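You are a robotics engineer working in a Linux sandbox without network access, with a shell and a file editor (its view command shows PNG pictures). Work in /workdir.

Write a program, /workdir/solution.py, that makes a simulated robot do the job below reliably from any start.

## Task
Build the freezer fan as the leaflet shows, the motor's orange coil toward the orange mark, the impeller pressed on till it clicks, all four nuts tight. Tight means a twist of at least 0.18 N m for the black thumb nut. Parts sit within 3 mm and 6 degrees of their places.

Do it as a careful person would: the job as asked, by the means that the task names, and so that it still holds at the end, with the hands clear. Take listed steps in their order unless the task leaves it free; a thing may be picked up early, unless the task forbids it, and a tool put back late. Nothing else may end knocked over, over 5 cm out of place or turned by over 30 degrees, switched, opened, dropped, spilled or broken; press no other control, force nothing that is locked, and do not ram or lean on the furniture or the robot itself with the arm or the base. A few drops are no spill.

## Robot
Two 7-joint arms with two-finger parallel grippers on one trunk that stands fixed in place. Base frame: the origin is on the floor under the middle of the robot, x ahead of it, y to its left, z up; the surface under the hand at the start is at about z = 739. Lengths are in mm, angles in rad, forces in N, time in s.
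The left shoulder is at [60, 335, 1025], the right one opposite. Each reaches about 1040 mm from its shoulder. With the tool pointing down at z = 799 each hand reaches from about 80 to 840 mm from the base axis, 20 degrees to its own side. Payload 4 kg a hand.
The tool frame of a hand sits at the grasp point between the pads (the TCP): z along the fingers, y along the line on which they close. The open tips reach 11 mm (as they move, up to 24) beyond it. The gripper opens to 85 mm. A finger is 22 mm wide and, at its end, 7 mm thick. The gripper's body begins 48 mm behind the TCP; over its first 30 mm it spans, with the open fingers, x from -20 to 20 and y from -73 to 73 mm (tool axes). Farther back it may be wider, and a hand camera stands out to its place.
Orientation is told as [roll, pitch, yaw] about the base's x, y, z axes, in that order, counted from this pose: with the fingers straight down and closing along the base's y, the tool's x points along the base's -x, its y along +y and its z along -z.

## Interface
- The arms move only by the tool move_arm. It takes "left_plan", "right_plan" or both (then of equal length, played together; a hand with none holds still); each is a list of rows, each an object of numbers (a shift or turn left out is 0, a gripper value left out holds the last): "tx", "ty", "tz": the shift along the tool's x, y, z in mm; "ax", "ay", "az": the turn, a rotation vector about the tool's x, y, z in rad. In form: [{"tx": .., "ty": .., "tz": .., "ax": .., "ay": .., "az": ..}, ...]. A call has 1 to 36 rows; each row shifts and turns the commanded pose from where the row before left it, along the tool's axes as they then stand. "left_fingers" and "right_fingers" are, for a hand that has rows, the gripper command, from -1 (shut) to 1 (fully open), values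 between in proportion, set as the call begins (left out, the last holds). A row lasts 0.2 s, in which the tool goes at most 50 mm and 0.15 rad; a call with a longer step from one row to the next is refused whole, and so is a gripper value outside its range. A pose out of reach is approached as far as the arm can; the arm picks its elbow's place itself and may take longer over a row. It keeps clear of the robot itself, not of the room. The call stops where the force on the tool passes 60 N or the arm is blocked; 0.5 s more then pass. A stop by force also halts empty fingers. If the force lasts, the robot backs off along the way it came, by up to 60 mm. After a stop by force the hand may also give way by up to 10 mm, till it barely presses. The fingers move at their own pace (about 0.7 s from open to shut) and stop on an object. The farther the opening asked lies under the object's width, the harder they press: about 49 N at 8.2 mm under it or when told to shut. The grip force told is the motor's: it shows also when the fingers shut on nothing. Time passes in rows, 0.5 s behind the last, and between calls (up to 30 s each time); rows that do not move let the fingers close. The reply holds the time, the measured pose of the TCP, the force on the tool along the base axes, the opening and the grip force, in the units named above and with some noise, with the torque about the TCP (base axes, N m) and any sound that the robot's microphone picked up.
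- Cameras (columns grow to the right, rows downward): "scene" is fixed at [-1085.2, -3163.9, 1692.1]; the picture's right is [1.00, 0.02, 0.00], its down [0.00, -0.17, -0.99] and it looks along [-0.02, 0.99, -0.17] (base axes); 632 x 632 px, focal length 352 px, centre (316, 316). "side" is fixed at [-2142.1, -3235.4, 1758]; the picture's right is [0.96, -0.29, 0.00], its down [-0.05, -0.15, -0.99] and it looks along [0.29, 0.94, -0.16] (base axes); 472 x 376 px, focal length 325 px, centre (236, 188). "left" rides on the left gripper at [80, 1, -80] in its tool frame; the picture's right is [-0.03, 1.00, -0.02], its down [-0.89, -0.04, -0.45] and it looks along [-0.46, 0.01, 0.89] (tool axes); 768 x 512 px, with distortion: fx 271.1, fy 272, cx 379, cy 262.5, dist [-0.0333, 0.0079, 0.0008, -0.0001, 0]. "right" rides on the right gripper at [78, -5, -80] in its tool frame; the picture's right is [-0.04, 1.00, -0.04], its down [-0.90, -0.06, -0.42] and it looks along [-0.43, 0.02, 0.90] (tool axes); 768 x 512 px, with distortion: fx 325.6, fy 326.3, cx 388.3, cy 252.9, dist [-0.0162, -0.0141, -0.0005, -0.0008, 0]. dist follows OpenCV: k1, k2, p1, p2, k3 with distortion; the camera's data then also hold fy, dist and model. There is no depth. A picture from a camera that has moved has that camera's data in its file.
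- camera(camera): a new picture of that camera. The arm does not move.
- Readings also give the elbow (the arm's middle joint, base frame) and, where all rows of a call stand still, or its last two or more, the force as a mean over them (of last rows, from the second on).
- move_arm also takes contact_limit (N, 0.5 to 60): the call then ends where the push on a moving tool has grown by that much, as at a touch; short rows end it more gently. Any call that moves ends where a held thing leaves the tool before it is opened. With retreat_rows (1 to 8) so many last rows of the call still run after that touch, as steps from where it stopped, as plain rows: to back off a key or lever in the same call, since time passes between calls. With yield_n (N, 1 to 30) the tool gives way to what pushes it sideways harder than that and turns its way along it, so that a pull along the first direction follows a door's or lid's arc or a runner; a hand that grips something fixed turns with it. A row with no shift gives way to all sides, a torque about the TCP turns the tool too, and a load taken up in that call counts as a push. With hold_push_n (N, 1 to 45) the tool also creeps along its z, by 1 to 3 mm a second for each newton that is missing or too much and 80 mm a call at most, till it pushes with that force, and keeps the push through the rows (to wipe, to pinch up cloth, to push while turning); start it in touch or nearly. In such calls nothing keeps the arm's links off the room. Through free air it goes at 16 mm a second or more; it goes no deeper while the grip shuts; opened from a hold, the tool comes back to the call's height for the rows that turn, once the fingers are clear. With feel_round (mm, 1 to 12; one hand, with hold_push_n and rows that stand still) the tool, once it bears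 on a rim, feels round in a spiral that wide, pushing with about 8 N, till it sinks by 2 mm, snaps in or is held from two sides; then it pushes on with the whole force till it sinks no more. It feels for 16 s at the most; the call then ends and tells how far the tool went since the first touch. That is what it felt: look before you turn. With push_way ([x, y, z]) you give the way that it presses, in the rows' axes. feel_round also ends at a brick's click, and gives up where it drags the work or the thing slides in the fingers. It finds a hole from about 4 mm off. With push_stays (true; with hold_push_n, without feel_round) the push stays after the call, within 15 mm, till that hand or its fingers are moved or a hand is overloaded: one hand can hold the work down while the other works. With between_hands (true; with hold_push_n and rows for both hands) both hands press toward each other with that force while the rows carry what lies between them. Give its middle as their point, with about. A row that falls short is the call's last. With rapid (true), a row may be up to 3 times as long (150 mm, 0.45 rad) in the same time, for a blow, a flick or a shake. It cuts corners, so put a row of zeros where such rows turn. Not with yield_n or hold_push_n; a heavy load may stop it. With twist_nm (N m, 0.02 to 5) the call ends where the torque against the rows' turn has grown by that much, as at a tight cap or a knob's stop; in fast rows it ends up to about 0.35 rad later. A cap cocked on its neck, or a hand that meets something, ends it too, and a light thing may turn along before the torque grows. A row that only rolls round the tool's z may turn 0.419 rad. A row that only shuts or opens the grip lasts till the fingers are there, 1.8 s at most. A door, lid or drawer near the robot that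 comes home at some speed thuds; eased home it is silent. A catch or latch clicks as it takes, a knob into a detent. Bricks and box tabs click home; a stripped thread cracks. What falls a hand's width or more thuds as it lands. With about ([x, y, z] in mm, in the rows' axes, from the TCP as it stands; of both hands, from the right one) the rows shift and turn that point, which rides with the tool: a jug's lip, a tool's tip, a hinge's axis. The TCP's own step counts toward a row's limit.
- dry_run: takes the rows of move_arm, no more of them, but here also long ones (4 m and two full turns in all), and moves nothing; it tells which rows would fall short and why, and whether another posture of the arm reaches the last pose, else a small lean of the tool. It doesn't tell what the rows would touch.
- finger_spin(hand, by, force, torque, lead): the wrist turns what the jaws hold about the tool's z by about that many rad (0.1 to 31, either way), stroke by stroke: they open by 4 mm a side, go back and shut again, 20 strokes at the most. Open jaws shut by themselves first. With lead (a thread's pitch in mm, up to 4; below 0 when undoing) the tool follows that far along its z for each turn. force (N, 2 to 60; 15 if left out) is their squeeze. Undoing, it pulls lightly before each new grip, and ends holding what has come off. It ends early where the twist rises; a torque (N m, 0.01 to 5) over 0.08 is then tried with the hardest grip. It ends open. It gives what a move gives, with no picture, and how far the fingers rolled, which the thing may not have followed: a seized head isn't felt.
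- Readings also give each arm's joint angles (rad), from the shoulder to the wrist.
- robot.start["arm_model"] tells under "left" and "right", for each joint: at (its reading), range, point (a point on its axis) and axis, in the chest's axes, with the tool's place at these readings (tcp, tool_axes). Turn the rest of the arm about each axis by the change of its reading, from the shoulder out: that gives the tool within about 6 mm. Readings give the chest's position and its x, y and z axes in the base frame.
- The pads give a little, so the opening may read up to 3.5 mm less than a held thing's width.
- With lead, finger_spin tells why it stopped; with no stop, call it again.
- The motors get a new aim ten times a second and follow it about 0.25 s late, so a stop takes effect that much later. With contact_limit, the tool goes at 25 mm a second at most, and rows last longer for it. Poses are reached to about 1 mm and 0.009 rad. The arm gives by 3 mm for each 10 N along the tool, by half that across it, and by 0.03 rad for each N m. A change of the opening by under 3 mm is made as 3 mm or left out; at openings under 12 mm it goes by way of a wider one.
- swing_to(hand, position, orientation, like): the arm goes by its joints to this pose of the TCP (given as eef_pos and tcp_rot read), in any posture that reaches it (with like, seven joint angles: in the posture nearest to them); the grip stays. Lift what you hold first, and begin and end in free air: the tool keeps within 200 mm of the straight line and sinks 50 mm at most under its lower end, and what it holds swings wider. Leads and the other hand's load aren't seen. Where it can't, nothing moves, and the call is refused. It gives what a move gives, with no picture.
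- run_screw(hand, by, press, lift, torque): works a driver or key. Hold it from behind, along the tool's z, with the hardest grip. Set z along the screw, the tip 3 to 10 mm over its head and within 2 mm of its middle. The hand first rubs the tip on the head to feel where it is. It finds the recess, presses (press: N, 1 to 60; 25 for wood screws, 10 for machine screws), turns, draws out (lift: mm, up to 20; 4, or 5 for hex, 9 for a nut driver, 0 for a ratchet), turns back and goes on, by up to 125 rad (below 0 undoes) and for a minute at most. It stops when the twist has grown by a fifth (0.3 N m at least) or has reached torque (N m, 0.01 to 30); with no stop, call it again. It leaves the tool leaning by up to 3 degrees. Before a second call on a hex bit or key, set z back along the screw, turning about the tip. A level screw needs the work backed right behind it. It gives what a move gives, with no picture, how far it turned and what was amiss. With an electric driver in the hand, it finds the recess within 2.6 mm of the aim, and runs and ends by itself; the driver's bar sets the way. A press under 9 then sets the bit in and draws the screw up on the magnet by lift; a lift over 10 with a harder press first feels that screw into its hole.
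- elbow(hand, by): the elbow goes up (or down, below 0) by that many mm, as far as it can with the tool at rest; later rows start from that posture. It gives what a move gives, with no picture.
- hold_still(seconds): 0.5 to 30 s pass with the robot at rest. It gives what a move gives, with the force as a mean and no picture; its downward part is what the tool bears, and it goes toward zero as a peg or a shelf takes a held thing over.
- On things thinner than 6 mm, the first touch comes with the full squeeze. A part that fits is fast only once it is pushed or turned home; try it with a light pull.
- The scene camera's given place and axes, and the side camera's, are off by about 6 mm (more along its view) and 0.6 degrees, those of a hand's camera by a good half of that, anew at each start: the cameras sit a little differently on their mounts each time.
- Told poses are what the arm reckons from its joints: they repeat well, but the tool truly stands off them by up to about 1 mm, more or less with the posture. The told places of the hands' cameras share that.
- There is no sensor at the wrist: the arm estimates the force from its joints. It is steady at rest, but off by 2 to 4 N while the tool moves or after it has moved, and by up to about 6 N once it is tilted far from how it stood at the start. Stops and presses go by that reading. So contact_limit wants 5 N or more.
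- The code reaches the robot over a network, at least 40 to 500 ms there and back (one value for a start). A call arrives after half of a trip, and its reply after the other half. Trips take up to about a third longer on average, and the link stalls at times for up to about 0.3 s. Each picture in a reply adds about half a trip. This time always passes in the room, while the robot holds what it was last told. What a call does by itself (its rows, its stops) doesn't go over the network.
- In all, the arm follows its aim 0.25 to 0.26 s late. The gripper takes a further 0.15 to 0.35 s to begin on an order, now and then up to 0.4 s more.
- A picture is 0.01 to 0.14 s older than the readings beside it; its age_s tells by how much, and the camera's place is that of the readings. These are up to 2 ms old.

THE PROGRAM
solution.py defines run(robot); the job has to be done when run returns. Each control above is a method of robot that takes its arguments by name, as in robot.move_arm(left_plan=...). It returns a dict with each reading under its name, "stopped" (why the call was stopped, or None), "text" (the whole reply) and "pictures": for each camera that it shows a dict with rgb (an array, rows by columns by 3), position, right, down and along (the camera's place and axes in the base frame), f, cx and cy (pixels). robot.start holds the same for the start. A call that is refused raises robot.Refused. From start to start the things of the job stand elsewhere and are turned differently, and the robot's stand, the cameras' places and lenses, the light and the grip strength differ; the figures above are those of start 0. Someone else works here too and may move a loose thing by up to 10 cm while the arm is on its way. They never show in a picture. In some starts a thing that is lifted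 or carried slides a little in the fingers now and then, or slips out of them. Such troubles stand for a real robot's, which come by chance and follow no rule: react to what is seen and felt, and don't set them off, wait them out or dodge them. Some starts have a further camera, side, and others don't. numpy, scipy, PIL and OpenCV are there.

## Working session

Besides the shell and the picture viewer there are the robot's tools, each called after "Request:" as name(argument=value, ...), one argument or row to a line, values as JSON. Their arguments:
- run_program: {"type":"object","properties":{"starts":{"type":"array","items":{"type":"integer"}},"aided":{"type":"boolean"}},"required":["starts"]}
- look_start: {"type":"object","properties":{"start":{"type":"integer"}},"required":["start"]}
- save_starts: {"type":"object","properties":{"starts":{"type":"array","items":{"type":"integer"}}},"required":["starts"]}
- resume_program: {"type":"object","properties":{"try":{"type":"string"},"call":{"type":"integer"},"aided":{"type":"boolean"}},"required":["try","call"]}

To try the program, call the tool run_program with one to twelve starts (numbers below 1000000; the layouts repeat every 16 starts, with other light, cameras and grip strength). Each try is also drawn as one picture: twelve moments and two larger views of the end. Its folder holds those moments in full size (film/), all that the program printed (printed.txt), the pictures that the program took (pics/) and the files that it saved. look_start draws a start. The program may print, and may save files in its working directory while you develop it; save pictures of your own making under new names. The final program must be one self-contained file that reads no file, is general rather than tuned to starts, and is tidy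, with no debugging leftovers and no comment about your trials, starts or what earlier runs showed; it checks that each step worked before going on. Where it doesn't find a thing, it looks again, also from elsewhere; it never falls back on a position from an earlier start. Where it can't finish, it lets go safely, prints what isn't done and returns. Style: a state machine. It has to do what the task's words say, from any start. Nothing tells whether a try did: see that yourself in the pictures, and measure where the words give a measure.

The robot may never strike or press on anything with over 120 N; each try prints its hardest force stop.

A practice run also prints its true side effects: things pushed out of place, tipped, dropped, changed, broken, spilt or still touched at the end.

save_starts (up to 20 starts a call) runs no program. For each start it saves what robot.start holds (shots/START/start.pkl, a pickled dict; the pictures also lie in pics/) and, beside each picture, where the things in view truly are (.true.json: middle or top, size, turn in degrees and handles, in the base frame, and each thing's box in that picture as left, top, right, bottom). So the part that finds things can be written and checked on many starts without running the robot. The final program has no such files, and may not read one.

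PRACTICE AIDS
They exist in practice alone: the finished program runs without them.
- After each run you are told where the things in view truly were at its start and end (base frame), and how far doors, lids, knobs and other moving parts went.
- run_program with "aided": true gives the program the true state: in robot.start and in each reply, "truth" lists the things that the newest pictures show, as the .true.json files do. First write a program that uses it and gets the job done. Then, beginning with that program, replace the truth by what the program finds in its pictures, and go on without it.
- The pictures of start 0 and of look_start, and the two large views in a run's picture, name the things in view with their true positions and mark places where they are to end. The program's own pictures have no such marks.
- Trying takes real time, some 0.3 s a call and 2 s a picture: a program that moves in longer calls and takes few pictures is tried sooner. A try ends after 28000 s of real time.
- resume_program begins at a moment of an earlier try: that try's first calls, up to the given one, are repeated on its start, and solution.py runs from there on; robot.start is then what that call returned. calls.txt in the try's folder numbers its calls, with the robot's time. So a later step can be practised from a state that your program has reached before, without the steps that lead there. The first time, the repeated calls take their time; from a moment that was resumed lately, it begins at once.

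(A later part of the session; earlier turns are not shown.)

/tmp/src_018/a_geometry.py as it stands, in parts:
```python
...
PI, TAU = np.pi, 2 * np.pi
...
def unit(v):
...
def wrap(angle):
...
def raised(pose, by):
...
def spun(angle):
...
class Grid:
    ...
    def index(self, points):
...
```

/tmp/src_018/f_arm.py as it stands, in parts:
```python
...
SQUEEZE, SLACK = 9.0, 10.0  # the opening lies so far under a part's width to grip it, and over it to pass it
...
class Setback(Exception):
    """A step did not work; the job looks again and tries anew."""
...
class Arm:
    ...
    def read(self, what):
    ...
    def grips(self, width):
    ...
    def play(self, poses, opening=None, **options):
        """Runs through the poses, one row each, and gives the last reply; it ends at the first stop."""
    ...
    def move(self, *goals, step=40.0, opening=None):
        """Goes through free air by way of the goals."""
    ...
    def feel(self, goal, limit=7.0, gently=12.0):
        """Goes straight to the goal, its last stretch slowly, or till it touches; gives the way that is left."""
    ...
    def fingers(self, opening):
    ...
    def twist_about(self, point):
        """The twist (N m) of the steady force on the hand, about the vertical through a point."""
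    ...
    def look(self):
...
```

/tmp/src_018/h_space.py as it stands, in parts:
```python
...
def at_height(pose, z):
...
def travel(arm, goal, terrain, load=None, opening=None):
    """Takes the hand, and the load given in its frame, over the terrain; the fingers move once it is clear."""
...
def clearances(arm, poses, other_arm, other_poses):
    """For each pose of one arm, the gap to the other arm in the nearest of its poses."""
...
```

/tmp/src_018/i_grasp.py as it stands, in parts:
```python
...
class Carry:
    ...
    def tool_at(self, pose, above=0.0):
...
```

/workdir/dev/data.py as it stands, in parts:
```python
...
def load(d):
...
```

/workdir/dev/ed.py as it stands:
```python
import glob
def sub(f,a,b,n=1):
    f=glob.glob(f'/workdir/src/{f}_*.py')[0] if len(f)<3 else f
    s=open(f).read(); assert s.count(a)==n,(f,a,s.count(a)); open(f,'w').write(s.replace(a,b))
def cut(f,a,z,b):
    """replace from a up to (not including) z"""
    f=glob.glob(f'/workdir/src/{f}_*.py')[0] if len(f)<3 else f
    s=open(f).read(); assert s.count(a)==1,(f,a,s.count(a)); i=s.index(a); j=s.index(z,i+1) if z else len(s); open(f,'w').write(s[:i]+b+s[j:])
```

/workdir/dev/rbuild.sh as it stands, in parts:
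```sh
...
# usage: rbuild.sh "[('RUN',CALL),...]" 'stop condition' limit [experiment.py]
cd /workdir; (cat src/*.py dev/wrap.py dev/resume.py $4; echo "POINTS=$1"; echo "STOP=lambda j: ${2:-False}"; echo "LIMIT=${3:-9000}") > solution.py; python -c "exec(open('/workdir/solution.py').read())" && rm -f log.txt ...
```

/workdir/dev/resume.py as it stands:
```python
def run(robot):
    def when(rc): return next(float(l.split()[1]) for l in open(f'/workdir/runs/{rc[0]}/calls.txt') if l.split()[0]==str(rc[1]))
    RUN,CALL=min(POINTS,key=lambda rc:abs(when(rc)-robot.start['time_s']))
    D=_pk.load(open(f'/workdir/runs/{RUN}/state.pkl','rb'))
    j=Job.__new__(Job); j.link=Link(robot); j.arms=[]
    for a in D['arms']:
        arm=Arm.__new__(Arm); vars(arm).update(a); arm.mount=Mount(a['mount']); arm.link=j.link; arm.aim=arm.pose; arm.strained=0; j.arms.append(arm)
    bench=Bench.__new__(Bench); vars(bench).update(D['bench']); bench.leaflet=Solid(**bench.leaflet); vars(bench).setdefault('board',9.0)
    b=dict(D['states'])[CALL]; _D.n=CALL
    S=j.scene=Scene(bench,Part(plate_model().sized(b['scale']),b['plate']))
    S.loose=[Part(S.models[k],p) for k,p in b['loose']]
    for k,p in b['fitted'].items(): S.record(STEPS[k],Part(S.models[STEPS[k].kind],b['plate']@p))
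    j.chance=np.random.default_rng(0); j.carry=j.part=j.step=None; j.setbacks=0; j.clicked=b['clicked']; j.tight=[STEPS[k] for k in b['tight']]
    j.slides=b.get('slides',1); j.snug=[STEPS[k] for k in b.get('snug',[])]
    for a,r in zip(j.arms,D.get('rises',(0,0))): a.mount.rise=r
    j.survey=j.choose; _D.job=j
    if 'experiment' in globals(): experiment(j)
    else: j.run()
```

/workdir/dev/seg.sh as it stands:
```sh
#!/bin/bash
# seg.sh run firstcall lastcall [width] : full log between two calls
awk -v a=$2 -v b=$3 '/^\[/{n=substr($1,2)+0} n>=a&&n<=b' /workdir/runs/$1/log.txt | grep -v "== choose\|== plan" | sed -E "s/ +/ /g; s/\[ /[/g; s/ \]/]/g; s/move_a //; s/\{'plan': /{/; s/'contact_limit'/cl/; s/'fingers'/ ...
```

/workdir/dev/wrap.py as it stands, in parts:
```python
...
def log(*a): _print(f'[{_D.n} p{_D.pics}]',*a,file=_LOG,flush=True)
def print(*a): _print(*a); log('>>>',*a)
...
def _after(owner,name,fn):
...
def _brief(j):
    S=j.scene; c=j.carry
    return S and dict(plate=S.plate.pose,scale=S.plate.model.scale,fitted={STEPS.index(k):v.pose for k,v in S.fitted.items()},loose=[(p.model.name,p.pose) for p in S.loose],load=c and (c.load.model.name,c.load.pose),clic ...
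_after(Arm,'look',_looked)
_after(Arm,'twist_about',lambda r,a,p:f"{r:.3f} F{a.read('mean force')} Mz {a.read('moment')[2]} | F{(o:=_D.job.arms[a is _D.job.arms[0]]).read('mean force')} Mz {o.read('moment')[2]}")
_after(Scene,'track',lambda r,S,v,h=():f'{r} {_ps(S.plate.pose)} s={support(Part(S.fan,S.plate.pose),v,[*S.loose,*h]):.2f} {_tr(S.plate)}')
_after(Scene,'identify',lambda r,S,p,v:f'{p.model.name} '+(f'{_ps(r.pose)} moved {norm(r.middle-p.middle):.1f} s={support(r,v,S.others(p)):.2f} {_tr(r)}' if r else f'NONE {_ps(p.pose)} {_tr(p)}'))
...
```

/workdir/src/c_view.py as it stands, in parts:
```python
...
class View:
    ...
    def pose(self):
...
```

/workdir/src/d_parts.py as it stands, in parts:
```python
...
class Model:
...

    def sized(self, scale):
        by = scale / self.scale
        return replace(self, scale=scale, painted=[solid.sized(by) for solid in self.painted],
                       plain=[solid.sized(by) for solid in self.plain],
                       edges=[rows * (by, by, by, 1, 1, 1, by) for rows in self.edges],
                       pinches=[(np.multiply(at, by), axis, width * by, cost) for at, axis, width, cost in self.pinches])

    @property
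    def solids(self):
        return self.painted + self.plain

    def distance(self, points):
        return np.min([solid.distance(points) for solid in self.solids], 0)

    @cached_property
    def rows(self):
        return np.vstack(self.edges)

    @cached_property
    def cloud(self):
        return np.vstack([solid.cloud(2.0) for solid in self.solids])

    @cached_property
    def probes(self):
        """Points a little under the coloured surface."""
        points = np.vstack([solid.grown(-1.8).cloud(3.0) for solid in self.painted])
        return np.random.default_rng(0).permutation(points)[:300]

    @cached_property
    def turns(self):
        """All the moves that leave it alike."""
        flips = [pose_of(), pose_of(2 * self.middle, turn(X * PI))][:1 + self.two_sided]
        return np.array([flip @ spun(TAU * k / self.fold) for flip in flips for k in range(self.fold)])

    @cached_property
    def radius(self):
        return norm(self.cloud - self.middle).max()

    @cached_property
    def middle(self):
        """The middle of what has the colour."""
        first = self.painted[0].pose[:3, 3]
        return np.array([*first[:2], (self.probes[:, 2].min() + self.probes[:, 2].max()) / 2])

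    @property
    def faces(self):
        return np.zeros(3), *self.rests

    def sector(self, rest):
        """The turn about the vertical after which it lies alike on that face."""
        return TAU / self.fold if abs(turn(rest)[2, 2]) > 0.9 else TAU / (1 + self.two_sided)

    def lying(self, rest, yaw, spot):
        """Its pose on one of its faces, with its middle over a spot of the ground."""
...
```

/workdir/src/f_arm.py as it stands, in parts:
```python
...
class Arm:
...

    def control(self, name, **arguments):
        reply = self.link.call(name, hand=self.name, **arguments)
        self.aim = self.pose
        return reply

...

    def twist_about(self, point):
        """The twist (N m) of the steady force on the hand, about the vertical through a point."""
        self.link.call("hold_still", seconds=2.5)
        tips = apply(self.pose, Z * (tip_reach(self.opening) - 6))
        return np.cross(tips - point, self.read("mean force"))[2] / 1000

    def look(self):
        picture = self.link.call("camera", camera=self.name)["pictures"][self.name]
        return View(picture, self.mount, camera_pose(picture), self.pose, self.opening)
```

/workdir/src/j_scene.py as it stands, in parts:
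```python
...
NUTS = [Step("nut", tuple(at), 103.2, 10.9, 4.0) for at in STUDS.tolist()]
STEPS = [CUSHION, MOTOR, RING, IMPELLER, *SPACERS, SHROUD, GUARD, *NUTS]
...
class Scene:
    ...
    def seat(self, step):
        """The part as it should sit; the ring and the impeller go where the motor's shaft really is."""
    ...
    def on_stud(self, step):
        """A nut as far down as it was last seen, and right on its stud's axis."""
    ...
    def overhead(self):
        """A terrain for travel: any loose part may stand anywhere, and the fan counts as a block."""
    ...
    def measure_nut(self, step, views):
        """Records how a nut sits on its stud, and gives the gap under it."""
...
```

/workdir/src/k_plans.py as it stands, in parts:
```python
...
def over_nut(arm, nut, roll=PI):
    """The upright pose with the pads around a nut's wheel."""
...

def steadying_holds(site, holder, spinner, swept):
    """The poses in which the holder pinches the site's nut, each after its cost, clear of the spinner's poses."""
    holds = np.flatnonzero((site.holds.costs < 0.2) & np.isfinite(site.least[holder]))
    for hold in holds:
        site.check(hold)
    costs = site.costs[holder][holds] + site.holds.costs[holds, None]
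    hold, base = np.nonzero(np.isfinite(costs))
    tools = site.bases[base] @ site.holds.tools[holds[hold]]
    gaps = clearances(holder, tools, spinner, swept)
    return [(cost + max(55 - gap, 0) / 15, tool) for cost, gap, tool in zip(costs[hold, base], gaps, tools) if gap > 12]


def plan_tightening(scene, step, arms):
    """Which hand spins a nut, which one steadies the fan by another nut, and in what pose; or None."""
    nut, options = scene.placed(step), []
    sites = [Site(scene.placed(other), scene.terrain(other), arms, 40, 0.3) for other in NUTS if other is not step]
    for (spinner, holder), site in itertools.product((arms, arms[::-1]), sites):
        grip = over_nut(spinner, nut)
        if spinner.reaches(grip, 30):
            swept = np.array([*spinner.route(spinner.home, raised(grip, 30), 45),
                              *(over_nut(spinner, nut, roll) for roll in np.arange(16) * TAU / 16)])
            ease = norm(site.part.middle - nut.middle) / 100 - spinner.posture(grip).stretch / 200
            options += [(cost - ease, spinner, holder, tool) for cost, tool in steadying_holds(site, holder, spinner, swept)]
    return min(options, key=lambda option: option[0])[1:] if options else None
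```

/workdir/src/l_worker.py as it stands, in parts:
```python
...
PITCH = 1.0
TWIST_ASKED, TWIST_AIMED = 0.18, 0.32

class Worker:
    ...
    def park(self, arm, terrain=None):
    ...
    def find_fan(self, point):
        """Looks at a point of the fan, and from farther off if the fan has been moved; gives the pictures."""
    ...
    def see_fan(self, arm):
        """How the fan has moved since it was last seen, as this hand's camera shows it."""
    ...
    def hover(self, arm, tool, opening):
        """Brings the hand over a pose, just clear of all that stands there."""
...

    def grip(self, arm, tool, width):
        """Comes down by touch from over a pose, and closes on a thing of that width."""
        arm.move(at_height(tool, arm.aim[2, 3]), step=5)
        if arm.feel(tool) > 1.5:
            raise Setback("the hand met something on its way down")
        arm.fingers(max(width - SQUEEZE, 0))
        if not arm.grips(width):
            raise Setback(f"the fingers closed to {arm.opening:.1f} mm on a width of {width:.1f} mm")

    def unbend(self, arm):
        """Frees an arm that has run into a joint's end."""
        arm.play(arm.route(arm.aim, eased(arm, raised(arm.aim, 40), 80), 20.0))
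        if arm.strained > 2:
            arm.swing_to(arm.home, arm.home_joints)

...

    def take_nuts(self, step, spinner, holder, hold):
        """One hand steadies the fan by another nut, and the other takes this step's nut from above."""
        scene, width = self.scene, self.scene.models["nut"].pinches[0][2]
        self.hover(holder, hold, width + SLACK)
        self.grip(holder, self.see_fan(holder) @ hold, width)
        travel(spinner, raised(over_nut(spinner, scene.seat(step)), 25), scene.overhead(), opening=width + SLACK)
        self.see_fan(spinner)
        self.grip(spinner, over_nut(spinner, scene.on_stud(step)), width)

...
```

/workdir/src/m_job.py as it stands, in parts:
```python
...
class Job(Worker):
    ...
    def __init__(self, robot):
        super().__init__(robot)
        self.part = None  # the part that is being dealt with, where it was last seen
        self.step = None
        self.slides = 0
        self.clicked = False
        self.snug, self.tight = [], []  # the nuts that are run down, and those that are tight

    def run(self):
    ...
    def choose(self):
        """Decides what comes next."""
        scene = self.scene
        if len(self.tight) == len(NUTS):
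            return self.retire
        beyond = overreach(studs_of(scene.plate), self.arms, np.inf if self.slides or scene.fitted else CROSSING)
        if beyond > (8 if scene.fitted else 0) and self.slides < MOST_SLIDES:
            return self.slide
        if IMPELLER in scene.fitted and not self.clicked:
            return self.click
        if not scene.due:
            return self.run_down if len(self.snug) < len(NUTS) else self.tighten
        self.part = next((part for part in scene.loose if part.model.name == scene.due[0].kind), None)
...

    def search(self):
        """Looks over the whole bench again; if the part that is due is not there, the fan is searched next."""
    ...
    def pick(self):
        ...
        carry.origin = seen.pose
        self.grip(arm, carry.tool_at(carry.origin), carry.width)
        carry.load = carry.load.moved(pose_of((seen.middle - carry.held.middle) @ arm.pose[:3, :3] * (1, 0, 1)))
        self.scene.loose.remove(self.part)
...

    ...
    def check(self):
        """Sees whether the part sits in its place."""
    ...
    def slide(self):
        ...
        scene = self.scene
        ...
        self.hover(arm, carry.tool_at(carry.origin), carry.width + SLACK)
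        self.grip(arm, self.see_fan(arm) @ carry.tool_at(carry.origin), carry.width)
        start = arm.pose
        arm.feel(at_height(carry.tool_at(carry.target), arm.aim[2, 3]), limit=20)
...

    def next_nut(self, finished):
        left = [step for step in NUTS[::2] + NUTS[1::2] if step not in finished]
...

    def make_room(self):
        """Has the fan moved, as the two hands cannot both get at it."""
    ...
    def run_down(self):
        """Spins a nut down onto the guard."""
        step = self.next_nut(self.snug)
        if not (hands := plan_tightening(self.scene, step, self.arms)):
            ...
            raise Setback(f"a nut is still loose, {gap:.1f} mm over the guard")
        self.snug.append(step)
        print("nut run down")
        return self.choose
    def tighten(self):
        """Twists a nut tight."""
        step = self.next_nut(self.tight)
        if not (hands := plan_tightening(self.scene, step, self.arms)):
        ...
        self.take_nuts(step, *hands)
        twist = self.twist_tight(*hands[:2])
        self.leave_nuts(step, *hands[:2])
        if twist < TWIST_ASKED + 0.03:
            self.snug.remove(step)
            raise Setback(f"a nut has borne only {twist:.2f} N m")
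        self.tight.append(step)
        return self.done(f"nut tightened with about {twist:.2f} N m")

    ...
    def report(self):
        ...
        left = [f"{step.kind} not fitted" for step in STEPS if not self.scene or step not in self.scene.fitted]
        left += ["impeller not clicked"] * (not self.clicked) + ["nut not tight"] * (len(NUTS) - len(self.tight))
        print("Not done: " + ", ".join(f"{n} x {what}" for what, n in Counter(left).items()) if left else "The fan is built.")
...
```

```bash
cd /workdir && grep -n "== tighten\|== run_down\|>>> .*nut [rth]\|plan_tight\|measure_nut" runs/018_start168/log.txt | sed -E 's/ +/ /g; s/ sim.*//' | cut -c1-130 | head -24; n=$(grep -m1 "== tighten" runs/018_start168/log.txt | sed -E 's/^\[([0-9]+).*/\1/'); dev/seg.sh 018_start168 $((n+4)) $((n+36)) 170 | grep -v hold_s
```

```text
625:[485 p175] == run_down
626:[485 p175] plan_tightening: spinner right hold [523.38 -46.16 848.92] lean 45 (0.5s)
648:[507 p179] measure_nut: gap 0.31 s=0.48 TRUTH d=[ 0.6 -0.1 -0. ] y77.0 t0 (0.3s)
649:[507 p179] >>> nut run down
651:[507 p179] == run_down
652:[507 p179] plan_tightening: spinner right hold [627.37 25.19 845.07] lean 60 (0.7s)
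673:[528 p183] measure_nut: gap 1.08 s=0.49 TRUTH d=[ 0.3 -0.1 0.5] y-73.0 t0 (0.2s)
674:[528 p183] >>> nut run down
676:[528 p183] == run_down
677:[528 p183] plan_tightening: spinner left hold [ 595.37 -163. 848.91] lean 30 (0.6s)
699:[550 p187] measure_nut: gap 0.63 s=0.58 TRUTH d=[-1.2 -0.4 -0.3] y89.0 t0 (0.3s)
700:[550 p187] >>> nut run down
702:[550 p187] == run_down
703:[550 p187] plan_tightening: spinner right hold [617.69 19.43 847.45] lean 30 (0.4s)
726:[573 p191] measure_nut: gap 0.73 s=0.54 TRUTH d=[-1. 0.9 -0.3] y-172.0 t0 (0.2s)
727:[573 p191] >>> nut run down
729:[573 p191] == tighten
730:[573 p191] plan_tightening: spinner right hold [511.73 -61.02 838.76] lean 60 (0.4s)
780:[613 p195] measure_nut: gap 0.39 s=0.51 TRUTH d=[ 0.2 -0. -0.2] y47.0 t0 (0.3s)
781:[613 p195] >>> tighten: a nut has borne only 0.09 N m
788:[619 p198] == run_down
789:[619 p198] plan_tightening: spinner right hold [512.37 -61.63 839.13] lean 60 (0.4s)
809:[640 p203] measure_nut: gap 0.18 s=0.49 TRUTH d=[ 0. -0.1 -0.3] y47.0 t0 (0.4s)
810:[640 p203] >>> nut run down
[577 p192] track: True [609.3 -71.6 730.5] y-53.1 t0.0 s=0.58 TRUTH d=[1.3 0.4 0.5] y-53.0 t0
[578 p192] 1860.2 l {2} [513.3 -61.7 869.2] [-0.007 -1.049 0.113] F [-0.3 -0.8 1.3] Mz 0.08 w 35.3 0.1
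[579 p192] 1862.9 l {11 cl: 7.0} [514.1 -61.3 839.3] [-0.003 -1.047 0.103] F [-0.3 -0.4 2.3] Mz 0.12 w 35.3 0.0
[580 p192] 1864.9 l {5 f: -0.63} [514.0 -61.5 839.4] [-0.005 -1.049 0.105] F [-0.1 -1.0 2.6] Mz 0.33 w 23.9 52.9
[581 p192] 1868.5 r {15 f: -0.18} [692.4 -84.3 880.1] [0.002 0.0 -2.768] F [0.5 -0.8 -1.5] Mz -0.17 w 35.6 0.0
[582 p193] track: True [607.7 -70.7 730.3] y-53.1 t0.0 s=0.61 TRUTH d=[-0.3 1.3 0.3] y-53.0 t0
[583 p193] 1869.8 r {2} [690.4 -83.3 880.5] [0.0 -0.004 -2.761] F [2.6 0.0 -1.9] Mz -0.2 w 35.6 0.0
[584 p193] 1872.4 r {10 cl: 7.0} [689.5 -82.7 850.0] [0.0 -0.005 -2.761] F [1.4 -0.3 -0.8] Mz -0.19 w 35.6 0.0
[585 p193] 1874.5 r {5 f: -0.63} [690.2 -82.5 850.1] [-0.009 0.0 -2.761] F [0.5 -1.0 -0.2] Mz -0.18 w 24.8 44.1
[586 p193] 1876.1 r {5 f: -1.0} [690.2 -82.5 850.1] [-0.009 0.0 -2.759] F [0.3 -0.4 -0.6] Mz 0.01 w 24.8 43.6
[587 p193] twist_about: 0.014 F[-0.61 0. 1.67] Mz 0.16 | F[0.45 -0.05 -0.59] Mz -0.24
[588 p193] 1880.1 r {2} [690.2 -82.5 850.1] [-0.005 -0.003 -2.885] F [0.1 0.0 -0.2] Mz 0.21 w 24.8 43.7
[589 p193] twist_about: -0.005 F[-0.42 0.09 1.59] Mz 0.16 | F[0.86 -0.37 -0.48] Mz -0.08
[590 p193] 1884.2 r {2} [690.3 -82.6 850.0] [-0.005 -0.004 -3.034] F [0.4 0.0 -0.4] Mz 0.03 w 24.8 43.8
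[591 p193] twist_about: 0.003 F[-0.08 -0.01 1.53] Mz -0.17 | F[-0.1 0.2 -0.15] Mz -0.36
[592 p193] 1888.8 r {2} [690.3 -82.7 850.0] [-0.007 -0.005 3.105] F [1.3 0.0 -1.3] Mz 0.08 w 24.5 52.6
[593 p193] twist_about: 0.020 F[0.19 -0.15 1.59] Mz -0.16 | F[0.96 -0.18 -0.99] Mz -0.1
[594 p193] 1892.8 r {2} [690.2 -82.7 849.9] [-0.005 -0.005 2.974] F [1.4 -1.2 -0.6] Mz 0.38 w 23.9 52.2
[595 p193] twist_about: 0.060 F[-0.06 -0.37 1.77] Mz 0.23 | F[0.88 -0.87 -0.13] Mz 0.08
[596 p193] 1896.8 r {2} [690.3 -82.8 849.9] [-0.005 -0.005 2.839] F [1.3 0.1 -0.4] Mz 0.38 w 23.9 52.4
[597 p193] twist_about: 0.044 F[-0.18 -0.25 1.74] Mz 0.37 | F[0.83 -0.33 -0.33] Mz -0.06
[598 p193] 1900.8 r {2} [690.1 -83.0 849.9] [-0.003 -0.007 2.702] F [1.3 -0.8 -1.8] Mz 0.48 w 24.5 52.4
[599 p193] twist_about: 0.046 F[-0.56 -0.21 1.46] Mz -0.13 | F[0.97 -0.45 -1.33] Mz 0.09
[600 p193] 1904.9 r {2} [690.2 -83.4 849.7] [0.0 -0.005 2.565] F [0.1 -3.4 0.0] Mz 0.4 w 24.5 52.8
[601 p193] twist_about: -0.052 F[-0.74 0.43 1.2] Mz 0.35 | F[0.45 -3.41 -0.58] Mz -0.03
[602 p193] 1908.9 r {2} [689.8 -83.5 849.6] [-0.002 -0.002 2.419] F [0.0 -2.7 -0.7] Mz 0.36 w 24.8 54.2
[603 p193] twist_about: -0.097 F[-0.84 0.73 0.96] Mz 0.17 | F[0.02 -2.9 -0.75] Mz 0.07
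[604 p193] 1912.9 r {2} [689.4 -83.0 849.5] [0.007 -0.004 2.276] F [-1.4 -3.0 -2.0] Mz 0.13 w 24.8 53.6
[605 p193] twist_about: -0.048 F[-0.14 0.32 0.74] Mz 0.03 | F[-2.16 -3.29 -1.34] Mz -0.18
[606 p193] 1917.9 r {5 f: -0.18} [689.6 -82.8 849.6] [-0.005 -0.004 2.265] F [-0.5 0.2 -2.2] Mz -0.13 w 35.6 0.1
[607 p193] 1919.9 l {5 f: -0.18} [514.1 -61.3 839.3] [-0.005 -1.047 0.104] F [-0.4 -1.0 0.7] Mz 0.11 w 34.7 0.0
[608 p193] 1924.1 r {18} [290.1 -315.6 1059.6] [-0.007 -0.002 -3.06] F [2.3 -0.5 -1.8] Mz -0.21 w 35.3 0.2
[609 p193] 1925.1 l {2} [513.8 -61.5 881.0] [-0.007 -1.047 0.107] F [1.0 -1.5 -1.1] Mz -0.01 w 34.7 0.0
```

```bash
cd /workdir && cat > dev/tw.py <<'E'
import re,sys,glob,numpy as np
for d in [d for p in sys.argv[1:] for d in sorted(glob.glob('/workdir/runs/'+p))]:
    T=open(d+'/log.txt').read(); print(d[-12:])
    for blk in re.split(r'\] == ',T):
        if blk.startswith(('tighten','run_down')) and 'measure_nut' in blk:
            h=re.search(r'spinner (\w)',blk)[1]; y=float(re.search(r'measure_nut.* y(\S+) t',blk)[1]); py=float(re.findall(r'track.*TRUTH.* y(\S+) t',blk)[-1])
            pos=re.search(h+r" move_a \{'plan': \d+, 'contact_limit': 7.0\} \[(\d+)\S+ (-?\d+)",blk); tag=f"  {blk[0]} {pos[1]},{pos[2]:>4} yaw {(y-py)%360:3.0f}"
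            if blk[0]=='r': print(tag,re.findall(r'rolled[^|(]*',blk)[-1:] or '',end=' ;\n'); continue
            M=re.findall(h+r" move_a \{'plan': (\d+)([^}]*)\}.* Mz (\S+) w (\S+) (\S+)",blk); i=[k for k,m in enumerate(M) if '-1.0' in m[1]][0]; j=[k for k,m in enumerate(M) if k>i and 'fingers' in m[1]][0]
            z=[round(100*float(m[2])) for m in M]
            print(tag,'g',M[i+1][4][:2],'pre',*z[i-2:i+1],'|',*z[i+1:j],'| post',z[j],' w',*[round(10*(float(m[3])-float(M[i][3]))) for m in M[i+1:j]])
E
python dev/tw.py 018_start168 018_start182 018_start165 018_start173 018_start171; grep -m3 "finger" runs/018_start168/log.txt | grep -v move_a | cut -c1-400; grep " finger {" runs/018_start168/log.txt | sed -n 3,4p | cut -c1-500
```

```text
018_start168
  r 690, -82 yaw 130 ['rolled: 5.445 '] ;
  r 525, -61 yaw 340 ['rolled: 5.969 '] ;
  r 618,   9 yaw 142 ['rolled: 5.62 '] ;
  r 595,-153 yaw 241 ['rolled: 5.794 '] ;
  t 689, -82 yaw 100 g 43 pre -19 -18 1 | 21 3 8 38 38 48 40 36 13 | post -13  w 0 0 -3 -9 -9 -3 -3 0 0
  r 689, -83 yaw 100 ['rolled: 0.017 '] ;
  t 526, -59 yaw 308 g 52 pre 13 3 14 | 2 41 32 37 49 54 56 | post 0  w 0 0 -3 -9 -9 -3 -3
  t 689, -86 yaw  96 g 54 pre -19 -50 -7 | 32 7 24 35 23 -3 32 55 36 | post -25  w 0 -3 -9 0 0 -3 -9 0 0
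  r 688, -86 yaw  96 ['rolled: 0.0 '] ;
  t 621,   7 yaw 106 g 53 pre 22 57 12 | 73 58 88 50 47 32 61 49 | post 4  w 0 0 0 3 3 -6 0 3
  t 688, -88 yaw  91 g 53 pre -23 26 -24 | 39 -14 7 49 41 20 -11 28 26 | post -26  w 3 3 0 0 3 3 0 0 3
  r 688, -89 yaw  91 ['rolled: 0.017 '] ;
  t 592,-154 yaw 204 g 52 pre -10 -12 -27 | 7 37 40 28 12 | post -30  w 0 0 6 6 6
  t 687, -88 yaw  89 g 53 pre -21 -27 -25 | 48 23 14 11 23 10 -9 | post -39  w 6 9 9 0 6 9 9
018_start182
  r 603, 120 yaw 112 ['rolled: 5.341 '] ;
  r 647, -35 yaw  37 ['rolled: 5.445 '] ;
  r 548,  21 yaw 182 ['rolled: 5.62 '] ;
  r 703,  67 yaw  62 ['rolled: 5.376 '] ;
  t 601, 123 yaw  89 g 57 pre 8 17 32 | 35 23 27 53 | post 1  w 0 0 0 0
  t 647, -32 yaw 358 g 57 pre -14 -5 -19 | 27 54 40 56 59 50 | post -2  w 0 0 0 0 0 3
  t 547,  22 yaw 142 g 57 pre -2 15 -1 | 36 44 58 24 11 60 69 45 27 | post -36  w 0 0 0 0 -4 -7 -4 -4 0
  r 547,  23 yaw 142 ['rolled: 0.0 '] ;
  t 702,  69 yaw  38 g 57 pre -10 2 1 | 54 57 44 32 50 75 | post 21  w 0 0 0 -4 -7 -4
  t 547,  23 yaw  73 g 57 pre 5 22 23 | 18 32 26 35 17 21 15 32 40 | post -10  w 0 0 0 0 0 0 0 0 0
  r 547,  23 yaw  73 ['rolled: 0.017 '] ;
  t 547,  23 yaw  72 g 56 pre 17 9 -6 | 45 52 35 12 57 58 36 22 44 | post 3  w -3 0 4 0 -3 0 4 0 0
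018_start165
  r 529, 102 yaw 151 ['rolled: 11.537 '] ;
  r 622, -31 yaw  70 ['rolled: 10.664 '] ;
  r 510,  -8 yaw 209 ['rolled: 11.048 '] ;
  r 641,  83 yaw 108 ['rolled: 10.996 '] ;
  t 530, 102 yaw  98 g 43 pre 9 19 16 | 14 54 46 53 65 72 77 61 55 | post 10  w 0 0 0 0 5 5 5 10 10
  r 531, 102 yaw  97 ['rolled: 0.0 '] ;
  t 620, -33 yaw  34 g 36 pre 0 4 7 | 39 48 0 48 43 70 78 | post 7  w 0 0 -10 -10 -10 -5 -5
  t 532, 103 yaw  96 g 45 pre 4 -18 12 | 45 44 66 60 | post -3  w 0 -5 -10 -5
  t 508,  -8 yaw 201 g 44 pre 17 -25 -17 | 64 58 | post 3  w 0 0
  t 646,  76 yaw  99 g 43 pre 8 -9 18 | 45 31 75 87 60 | post 9  w 0 -5 -5 -5 0
018_start173
  r 589, 100 yaw 325 ['rolled: 3.997 '] ;
  r 465, -22 yaw 141 ['rolled: 4.154 '] ;
  r 467, 100 yaw 354 ['rolled: 4.346 '] ;
  r 591, -19 yaw 356 ['rolled: 4.084 '] ;
  t 587, 114 yaw 268 g 95 pre -6 32 22 | -9 -7 56 2 72 77 89 98 | post -3  w 0 0 0 0 0 0 0 0
  t 479, -18 yaw  77 g 94 pre -7 -28 -40 | 39 27 21 70 78 92 63 114 118 | post -9  w 0 0 0 0 0 0 0 0 0
  t 467, 104 yaw 276 g 94 pre -3 -45 5 | 21 62 36 87 84 95 87 103 134 | post 0  w 0 0 0 0 0 4 4 4 4
  t 599,  -8 yaw 292 g 94 pre -1 18 -1 | 6 -41 -9 18 -9 70 22 98 81 | post -13  w 0 0 0 0 0 0 0 0 0
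018_start171
  r 655, 116 yaw 186 ['rolled: 3.368 '] ;
  r 537,   1 yaw 221 ['rolled: 3.543 '] ;
  r 537, 123 yaw 156 ['rolled: 2.862 '] ;
  r 649,   0 yaw  25 ['rolled: 3.648 '] ;
  t 652, 109 yaw 142 g 79 pre 17 -5 40 | 60 54 53 60 95 86 65 34 59 | post -5  w 0 0 0 0 0 4 7 4 0
  t 523,   7 yaw 190 g 80 pre 3 20 2 | 65 75 40 51 58 51 64 62 25 | post 6  w 0 3 0 -4 -4 -4 0 0 0
  r 520,  11 yaw 190 ['rolled: 0.017 '] ;
  t 540, 129 yaw 113 g 80 pre 26 26 51 | 53 54 74 87 91 89 74 40 58 | post 1  w 0 0 0 0 0 4 7 4 -3
  t 519,  16 yaw 183 g 81 pre 5 23 -19 | 78 59 41 74 71 38 13 64 79 | post -9  w 0 0 -4 -4 0 3 0 -4 0
  t 631,  -6 yaw 345 g 78 pre 1 -15 -31 | 34 56 65 59 83 83 69 35 28 | post 6  w 0 -3 0 0 0 4 4 4 0
[499 p177]    1248.5 r finger {'by': 12.57, 'lead': 1.0, 'torque': 0.3} [689.9, -82.8, 849.1] [-0.009, 0.01, 1.6] F [1.7, -0.9, -2.5] Mz -0.18 w 36.0 0.0 fingers rolled: 5.445 | strokes: 4 | stopped: the twist at the wrist rose to the torque asked for (153.6s)
[518 p181]    1337.0 r finger {'by': 12.57, 'lead': 1.0, 'torque': 0.3} [525.9, -60.6, 852.8] [0.016, 0.007, 0.527] F [1.2, 0.0, -2.6] Mz -0.24 w 37.6 0.1 fingers rolled: 12.566 | strokes: 5 (183.2s)
```

```bash
cd /workdir && cat > /tmp/ny.py <<'E'
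import pickle,sys,numpy as np,re
for r in sys.argv[1:]:
    D=pickle.load(open(f'/workdir/runs/018_start{r}/state.pkl','rb')); T=open(f'/workdir/runs/018_start{r}/log.txt').read(); print(r)
    p0=int(re.search(r'p(\d+)\] == tighten',T)[1]); ends={int(m[1]) for m in re.finditer(r'p(\d+)\]  measure_nut',T)}
    for v in D['views']:
        if v['n']>=p0 and v['n'] in ends:
            pl=[t for t in v['truth'] if 'plate' in t['name']]; 
            if not pl: continue
            py=pl[0]['yaw']; print(v['n'],py,*[f"{t['name'][-6:]}({t['centre'][0]:.0f},{t['centre'][1]:.0f},{t['centre'][2]:.0f}) {(t['yaw']-py)%360:.0f} t{t['tilt']}|" for t in sorted(v['truth'],key=lambda t:(t['name'][-3:],t.get('centre',[0])[0])) if t['name'].endswith(('nut','guard')) and 'centre' in t])
E
python /tmp/ny.py 182; grep "plan_tight" runs/018_start182/log.txt | cut -c1-90 | tail -8; python dev/tw.py 018_start164 018_start177 018_start178 018_start191 | grep -v "rolled: [1-9]"
```

```text
182
181 62.0  guard(626,46,841) 0 t0| mb nut(547,22,843) 179 t0| mb nut(601,123,843) 119 t0| mb nut(648,-32,843) 38 t0| mb nut(702,69,843) 62 t0|
185 61.0  guard(626,45,841) 0 t0| mb nut(547,22,843) 180 t0| mb nut(602,123,843) 89 t0| mb nut(648,-33,843) 39 t0| mb nut(703,68,843) 62 t0|
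189 61.0  guard(626,46,841) 0 t0| mb nut(547,23,843) 180 t0| mb nut(602,123,843) 89 t0| mb nut(648,-32,843) 358 t0| mb nut(703,68,843) 62 t0|
193 61.0  guard(626,46,841) 0 t0| mb nut(547,24,843) 142 t0| mb nut(602,124,843) 89 t0| mb nut(647,-32,843) 358 t0| mb nut(703,69,843) 61 t0|
201 61.0  guard(626,47,841) 0 t0| mb nut(547,24,843) 142 t0| mb nut(603,124,843) 89 t0| mb nut(647,-32,843) 358 t0| mb nut(703,69,843) 61 t0|
206 61.0  guard(626,46,841) 0 t0| mb nut(548,24,843) 145 t0| mb nut(603,124,843) 89 t0| mb nut(648,-32,843) 357 t0| mb nut(704,68,843) 38 t0|
210 61.0  guard(626,46,841) 0 t0| mb nut(548,24,843) 73 t0| mb nut(603,124,843) 89 t0| mb nut(648,-32,843) 358 t0| mb nut(704,68,843) 34 t0|
218 61.0  guard(626,46,841) 0 t0| mb nut(547,24,843) 73 t0| mb nut(603,124,843) 89 t0| mb nut(648,-32,843) 358 t0| mb nut(703,69,843) 34 t0|
223 61.0  guard(626,47,841) 0 t0| mb nut(548,24,843) 72 t0| mb nut(603,124,843) 89 t0| mb nut(648,-32,843) 358 t0| mb nut(704,69,843) 34 t0|
[558 p181]  plan_tightening: spinner left hold [645.56 -42.69 856.95] lean 45 (0.5s)
[586 p185]  plan_tightening: spinner right hold [599.44 132.69 862.11] lean 30 (0.7s)
[618 p189]  plan_tightening: spinner right hold [706.12  81.94 853.08] lean 60 (0.6s)
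[662 p196]  plan_tightening: spinner right hold [705.94  82.24 852.61] lean 60 (0.5s)
[683 p201]  plan_tightening: spinner left hold [543.78  13.04 856.48] lean 45 (0.5s)
[718 p206]  plan_tightening: spinner right hold [706.49  82.02 853.39] lean 60 (0.5s)
[763 p213]  plan_tightening: spinner right hold [706.27  81.7  852.75] lean 60 (0.5s)
[784 p218]  plan_tightening: spinner right hold [706.03  82.32 852.83] lean 60 (0.5s)
018_start164
  t 625,-118 yaw 265 g 58 pre -1 3 21 | 40 48 66 | post 6  w -4 0 0
  t 532,  17 yaw  75 g 47 pre 3 30 16 | 50 10 49 37 -1 66 57 68 74 | post -3  w 0 0 0 -4 -8 -8 -8 -8 -8
  r 532,  18 yaw  77 ['rolled: 0.017 '] ;
  t 646,  -6 yaw 351 g 57 pre 19 -20 -23 | 36 13 31 36 32 | post -2  w 0 0 0 0 0
  t 533,  15 yaw  70 g 57 pre -3 1 -5 | 53 50 | post -4  w -4 -4
  t 511, -97 yaw  96 g 57 pre 0 -21 -13 | 29 41 | post 0  w 0 -4
018_start177
  t 581,-100 yaw 331 g 71 pre 4 41 -24 | 53 34 55 71 74 80 84 45 64 | post 11  w 0 0 0 0 0 0 3 0 -4
  t 539,  63 yaw  10 g 70 pre -9 -19 -31 | 22 1 48 41 62 57 72 78 86 | post -4  w 0 0 -4 -4 -4 -4 -4 -4 -4
  t 642,   0 yaw 225 g 72 pre -12 16 -14 | 34 65 67 48 50 74 80 87 87 | post -17  w -3 -3 -3 -7 -10 -7 -7 -7 -3
  t 477, -36 yaw 356 g 73 pre 6 -32 -16 | 66 22 77 51 78 92 90 94 89 | post 13  w 0 0 0 -3 -7 -7 -7 -3 0
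018_start178
  r 518, 108 yaw 304 ['rolled: 0.0 '] ;
  t 525, -11 yaw 249 g 73 pre 5 -12 -18 | 45 56 45 19 35 56 64 64 90 | post -1  w 0 0 0 0 -3 -3 -3 -3 -3
  t 637, 113 yaw 199 g 73 pre 2 -11 6 | 44 53 27 45 75 69 80 85 95 | post -12  w 0 0 0 0 0 0 0 0 0
  t 519, 107 yaw  73 g 74 pre -1 10 13 | 37 41 -2 53 17 62 85 70 82 | post -12  w 0 0 0 0 0 0 0 0 0
  t 641,  -4 yaw 212 g 74 pre 28 38 42 | 31 51 22 61 62 61 75 45 65 | post -3  w 0 0 0 0 0 0 0 -4 -7
018_start191
  t 485,  28 yaw 227 g 75 pre 11 54 7 | 47 54 22 77 78 94 86 105 92 | post 9  w 0 0 0 0 0 -5 -5 -10 -5
  t 657,  26 yaw 276 g 75 pre -1 14 19 | 40 28 46 51 73 48 39 69 104 | post 3  w 0 0 0 0 0 2 2 2 2
  r 656,  24 yaw 272 ['rolled: 0.0 '] ;
  t 567, -57 yaw 153 g 75 pre -1 2 38 | 44 52 -23 20 57 98 73 67 77 | post 1  w 0 0 0 0 0 0 0 0 0
  t 656,  23 yaw 244 g 74 pre 6 24 22 | 125 131 131 134 151 | post -11  w -5 0 0 0 5
  t 574, 113 yaw 320 g 75 pre 26 30 53 | 23 63 93 60 91 124 86 111 99 | post 5  w 0 0 0 0 0 0 0 2 2
```

```bash
cd /workdir && cat > dev/ny.py <<'E'
# per step: change of each nut's true yaw; * spun, h held
import pickle,sys,numpy as np,re,glob
for d in [d for p in sys.argv[1:] for d in sorted(glob.glob('/workdir/runs/'+p))]:
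    D=pickle.load(open(d+'/state.pkl','rb')); T=open(d+'/log.txt').read(); print(d[-12:],end=': '); last=None
    def state(n):
        out={}
        for v in D['views'][n-2:n]:
            P=v['scene']['plate']
            for t in v['truth']:
                if t['name'].endswith('nut') and 'centre' in t: out[idx(P,t['centre'])]=t['yaw']-np.degrees(np.arctan2(P[1,0],P[0,0]))*0-next((u['yaw'] for u in v['truth'] if 'plate' in u['name']),np.nan)
        return out,P
    def idx(P,c): l=P[:2,:2].T@(np.array(c[:2])-P[:2,3]); return int(np.arctan2(l[1],l[0])%(2*np.pi)//(np.pi/2))
    for blk in re.split(r'\] == ',T):
        if blk.startswith(('tighten','run_down','confirm')) and 'measure_nut' in blk:
            s,P=state(int(re.search(r'p(\d+)\]  measure_nut',blk)[1])); m=re.search(r'spinner (\w)\w+ hold \[([^\]]*)',blk)
            pos=re.search(m[1]+r" move_a \{'plan': \d+, 'contact_limit': 7.0\} \[([^,]+), ([^,]+)",blk)
            a,h=idx(P,[float(pos[1]),float(pos[2])]),idx(P,list(map(float,m[2].split())))
            if last: print(blk[0]+'('+' '.join(('*' if k==a else 'h' if k==h else '')+('%.0f'%((s.get(k,np.nan)-last.get(k,np.nan)+180)%360-180) if blk[0]!='r' or k!=a else '') for k in range(4))+')',end=' ')
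            last=s
    print()
E
python dev/ny.py '018*'
```

```text
018_start164: r(h-2 -1 * -1) r(1 * 0 h0) r(0 h7 0 *) t(*-21 1 h3 0) t(h-1 0 *-50 0) r(h0 0 * 0) t(0 *-39 0 h0) t(h0 0 *-7 0) t(1 h2 1 *-9) 
018_start165: r(h1 0 * 0) r(-1 * 0 h0) r(1 h4 1 *) t(*-54 0 h-1 0) r(* 0 h-1 0) t(h3 0 *-35 0) t(*-4 0 h1 0) t(0 *-12 0 h0) t(0 h4 0 *-9) 
018_start168: r(0 h0 * 0) r(0 * 1 h0) r(0 h-7 0 *) t(*-30 0 h3 -1) r(* 0 h0 0) t(h0 0 *-36 1) t(*-4 1 h5 0) r(* 0 h2 0) t(0 *-30 -1 h-1) t(*-5 0 h1 0) r(* 0 h0 0) t(0 h0 0 *-36) t(*-2 1 h1 1) 
018_start171: r(h-3 0 * 0) r(0 * 1 h2) r(1 h-2 0 *) t(*-42 0 h0 0) t(h0 1 *-32 0) r(h-1 -1 * 0) t(0 *-41 0 h-2) t(h-1 0 *-7 1) t(0 h0 0 *-39) 
018_start173: r(h3 0 * 1) r(0 * 0 h2) r(1 h-14 0 *) t(*-61 0 h4 0) t(h1 0 *-68 1) t(1 *-64 0 h1) t(0 h4 0 *-66) 
018_start177: r(h-5 0 * 0) r(0 * 0 h-1) r(0 h5 0 *) t(*-48 1 h4 0) t(h1 0 *-59 0) t(0 *-51 0 h-1) t(1 h2 0 *-42) 
018_start178: r(h0 0 * 0) r(1 * 1 h-1) r(0 h0 0 *) r(0 * 0 h1) t(h1 0 *-62 0) t(*-68 0 h0 0) t(0 *-69 0 h0) t(1 h2 1 *-57) 
018_start179: 
018_start182: r(h6 -1 * 0) r(1 * 1 h-4) r(0 h-3 0 *) t(*-30 1 h1 0) t(h0 0 *-41 0) t(0 *-38 0 h-1) r(0 * 0 h0) t(0 h3 -1 *-23) t(0 *-72 1 h-4) r(0 * 0 h0) t(0 *-1 0 h0) 
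018_start191: r(h-5 0 * 0) r(0 * 0 h2) r(1 h-1 0 *) t(*-59 0 h3 1) t(h0 0 *-67 -1) r(h0 0 * 0) t(0 *-67 1 h-4) t(h2 -1 *-29 -1) t(1 h2 1 *-58) 
```

```bash
cd /workdir && cat dev/t_tight.py && cat > /tmp/e.py <<'E'
exec(open('dev/ed.py').read())
cut('f','    def twist_about(self','    def look(self','''    def twist_on(self):
        """Rolls the hand a little in the tightening sense, and gives the twist (N m) that it then feels."""
        self.play([self.aim @ spun(angle) for angle in (0.04, 0.08)])
        return self.read("moment")[2]

''')
sub('l','TWIST_ASKED, TWIST_AIMED = 0.18, 0.32','TWIST_ASKED, TWIST_AIMED = 0.18, 0.6')
cut('l','    def grip(self, arm, tool, width):','    def unbend(','''    def descend(self, arm, tool):
        """Comes down by touch from over a pose."""
        arm.move(at_height(tool, arm.aim[2, 3]), step=5)
        if arm.feel(tool) > 1.5:
            raise Setback("the hand met something on its way down")

''')
sub('f','''    def control(self, name''','''    def grip(self, width):
        self.fingers(max(width - SQUEEZE, 0))
        if not self.grips(width):
            raise Setback(f"the fingers closed to {self.opening:.1f} mm on a width of {width:.1f} mm")

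    def control(self, name''')
sub('m','''        self.grip(arm, carry.tool_at(carry.origin), carry.width)
''','''        self.descend(arm, carry.tool_at(carry.origin))
        arm.grip(carry.width)
''')
sub('m','''        self.grip(arm, self.see_fan(arm) @ carry.tool_at(carry.origin), carry.width)
''','''        self.descend(arm, self.see_fan(arm) @ carry.tool_at(carry.origin))
        arm.grip(carry.width)
''')
cut('l','    def take_nuts(',None,'''    @property
    def nut_width(self):
        return self.scene.models["nut"].pinches[0][2]

    def take_nuts(self, step, spinner, holder, hold):
        """One hand goes around this step's nut. The other steadies the fan by a second nut, loosely, lest it undo it."""
        scene, width = self.scene, self.nut_width
        self.hover(holder, hold, width + SLACK)
        self.descend(holder, self.see_fan(holder) @ hold)
        holder.fingers(width + 4)
        travel(spinner, raised(over_nut(spinner, scene.seat(step)), 25), scene.overhead(), opening=width + SLACK)
        self.see_fan(spinner)
        self.descend(spinner, over_nut(spinner, scene.on_stud(step)))

    def leave_nuts(self, step, spinner, holder):
        """Lets go of the fan, and gives the gap that is left under this step's nut."""
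        for arm in (spinner, holder):
            arm.fingers(self.nut_width + SLACK)
        self.park(spinner)
        return self.scene.measure_nut(step, self.find_fan(self.scene.seat(step).middle))

    def spin(self, spinner, gap):
        """Spins a nut down its thread, and tells whether the twist rose by the time that the gap must be closed."""
        spinner.grip(self.nut_width)
        return any("twist" in str(spinner.control("finger_spin", by=2 * TAU, lead=PITCH, torque=0.3)["stopped"])
                   for _ in np.arange(0, gap + 4, 2 * PITCH))

    def twist_tight(self, spinner):
        """Twists a nut on in small steps, till it bears the twist aimed at or the pads slip; gives what it bore at last."""
        idle = np.mean([spinner.twist_on() for _ in range(4)])
        spinner.grip(self.nut_width)
        spinner.fingers(0)
        twists = []
        while len(twists) < 20 and sum(twists[-4:]) < 4 * TWIST_AIMED:
            twists.append(spinner.twist_on() - idle)
        return np.mean(twists[-8:])


''')
cut('k','def steadying_holds(','def plan_tightening','''def steadying_holds(site, pivot, holder, spinner, swept):
    """The poses, each after its cost, in which the holder's pads keep the site's nut from circling the pivot."""
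    holds = np.flatnonzero((site.holds.costs < 0.2) & np.isfinite(site.least[holder]))
    for hold in holds:
        site.check(hold)
    costs = site.costs[holder][holds] + site.holds.costs[holds, None]
    hold, base = np.nonzero(np.isfinite(costs))
    tools = site.bases[base] @ site.holds.tools[holds[hold]]
    gaps, slants = clearances(holder, tools, spinner, swept), np.abs(tools[:, :3, 1] @ unit(site.part.middle - pivot))
    return [(cost + max(55 - gap, 0) / 15 + 3 * slant ** 2, tool)
            for cost, gap, slant, tool in zip(costs[hold, base], gaps, slants, tools) if gap > 12 and slant < 0.6]


''')
sub('k','''            options += [(cost - ease, spinner, holder, tool) for cost, tool in steadying_holds(site, holder, spinner, swept)]
''','''            options += [(cost - ease, spinner, holder, tool)
                        for cost, tool in steadying_holds(site, nut.middle, holder, spinner, swept)]
''')
sub('m','''        self.snug, self.tight = [], []  # the nuts that are run down, and those that are tight
''','''        self.rounds = dict.fromkeys(NUTS[::2] + NUTS[1::2], 0)  # each nut is run down, tightened, and tried once more
''')
sub('m','''        if len(self.tight) == len(NUTS):
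''','''        if min(self.rounds.values()) == 3:
''')
sub('m','self.run_down if len(self.snug) < len(NUTS) else self.tighten','self.tighten if all(self.rounds.values()) else self.run_down')
cut('m','    def next_nut(','    def make_room','''    def next_nut(self):
        left = [step for step, rounds in self.rounds.items() if rounds == min(self.rounds.values())]
        return left[self.setbacks % len(left)]

''')
sub('m','self.next_nut(self.snug)','self.next_nut()')
sub('m','self.next_nut(self.tight)','self.next_nut()')
sub('m','        self.snug.append(step)\n','        self.rounds[step] = 1\n')
sub('m','self.twist_tight(*hands[:2])','self.twist_tight(hands[0])')
sub('m','''        if twist < TWIST_ASKED + 0.03:
            self.snug.remove(step)
''','''        if twist < TWIST_ASKED + 0.07:
            self.rounds[step] = 0
''')
sub('m','        self.tight.append(step)\n','        self.rounds[step] += 1\n')
sub('m','["nut not tight"] * (len(NUTS) - len(self.tight))','["nut not tight" for n in self.rounds.values() if n < 2]')
sub('dev/wrap.py',"snug=[STEPS.index(k) for k in j.snug],tight=[STEPS.index(k) for k in j.tight]","rounds=list(j.rounds.values())")
cut('dev/wrap.py',"_after(Arm,'twist_about'","_after(Scene,'track'","")
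sub('dev/resume.py',"; j.tight=[STEPS[k] for k in b['tight']]","")
sub('dev/resume.py',"j.snug=[STEPS[k] for k in b.get('snug',[])]","j.rounds=dict(zip(NUTS[::2]+NUTS[1::2],b.get('rounds',[0]*4)))")
E
python /tmp/e.py; time python dev/t_tight.py '018*' 2>&1 | tail -22
```

```text
exec(open('/workdir/dev/replay.py').read())
R=Run('015_start164'); S=R.scene(); S.loose=[]; arms=R.arms
for st in STEPS: S.record(st,S.seat(st))
print(S.bench.leaflet.pose[:3,3],arms[0].room)
for x,y in eval(sys.argv[1]):
  for yaw in (0,15,30,45,60,75):
    S.plate=Part(S.plate.model,pose_of((x,y,S.bench.level),turn(Z*np.radians(yaw)))); out=[]
    for st in NUTS:
        try:
            sp,h,tool=plan_tightening(S,st,arms); g=clearances(h,tool[None],sp,np.array([over_nut(sp,S.placed(st),r) for r in np.arange(16)*TAU/16]))[0]
            out.append(f'{sp.name[0]} {np.degrees(lean_of(tool)):.0f} d{norm((tool[:3,3]+20*tool[:3,2]-S.seat(st).middle)[:2]):.0f} g{g:.0f}')
        except TypeError as e: out.append(f'NONE{S.seat(st).middle[:2].round()}')
    print(x,y,yaw,'over %.0f'%overreach(studs_of(S.plate),arms),' | '.join(out))
S.plate=Part(S.plate.model,pose_of((630,-80,S.bench.level),turn(Z*.2))); t=time.time()
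print(cs(plan_slide(S,nearer_place(S,arms,26),lambda m:{a:0. for a in arms})),time.time()-t)
for k in (GUARD,*NUTS): del S.fitted[k]
print(cs(plan_slide(S,nearer_place(S,arms,26),lambda m:{a:0. for a in arms})),time.time()-t)
[ 949.27 -104.72  886.98] (np.float64(464.0), np.float64(440.0))
Traceback (most recent call last):
  File "/workdir/dev/t_tight.py", line 5, in <module>
    for x,y in eval(sys.argv[1]):
               ~~~~^^^^^^^^^^^^^
  File "<string>", line 1
    018*
    ^
SyntaxError: leading zeros in decimal integer literals are not permitted; use an 0o prefix for octal integers
real	0m0.694s
user	0m0.694s
sys	0m0.076s
```

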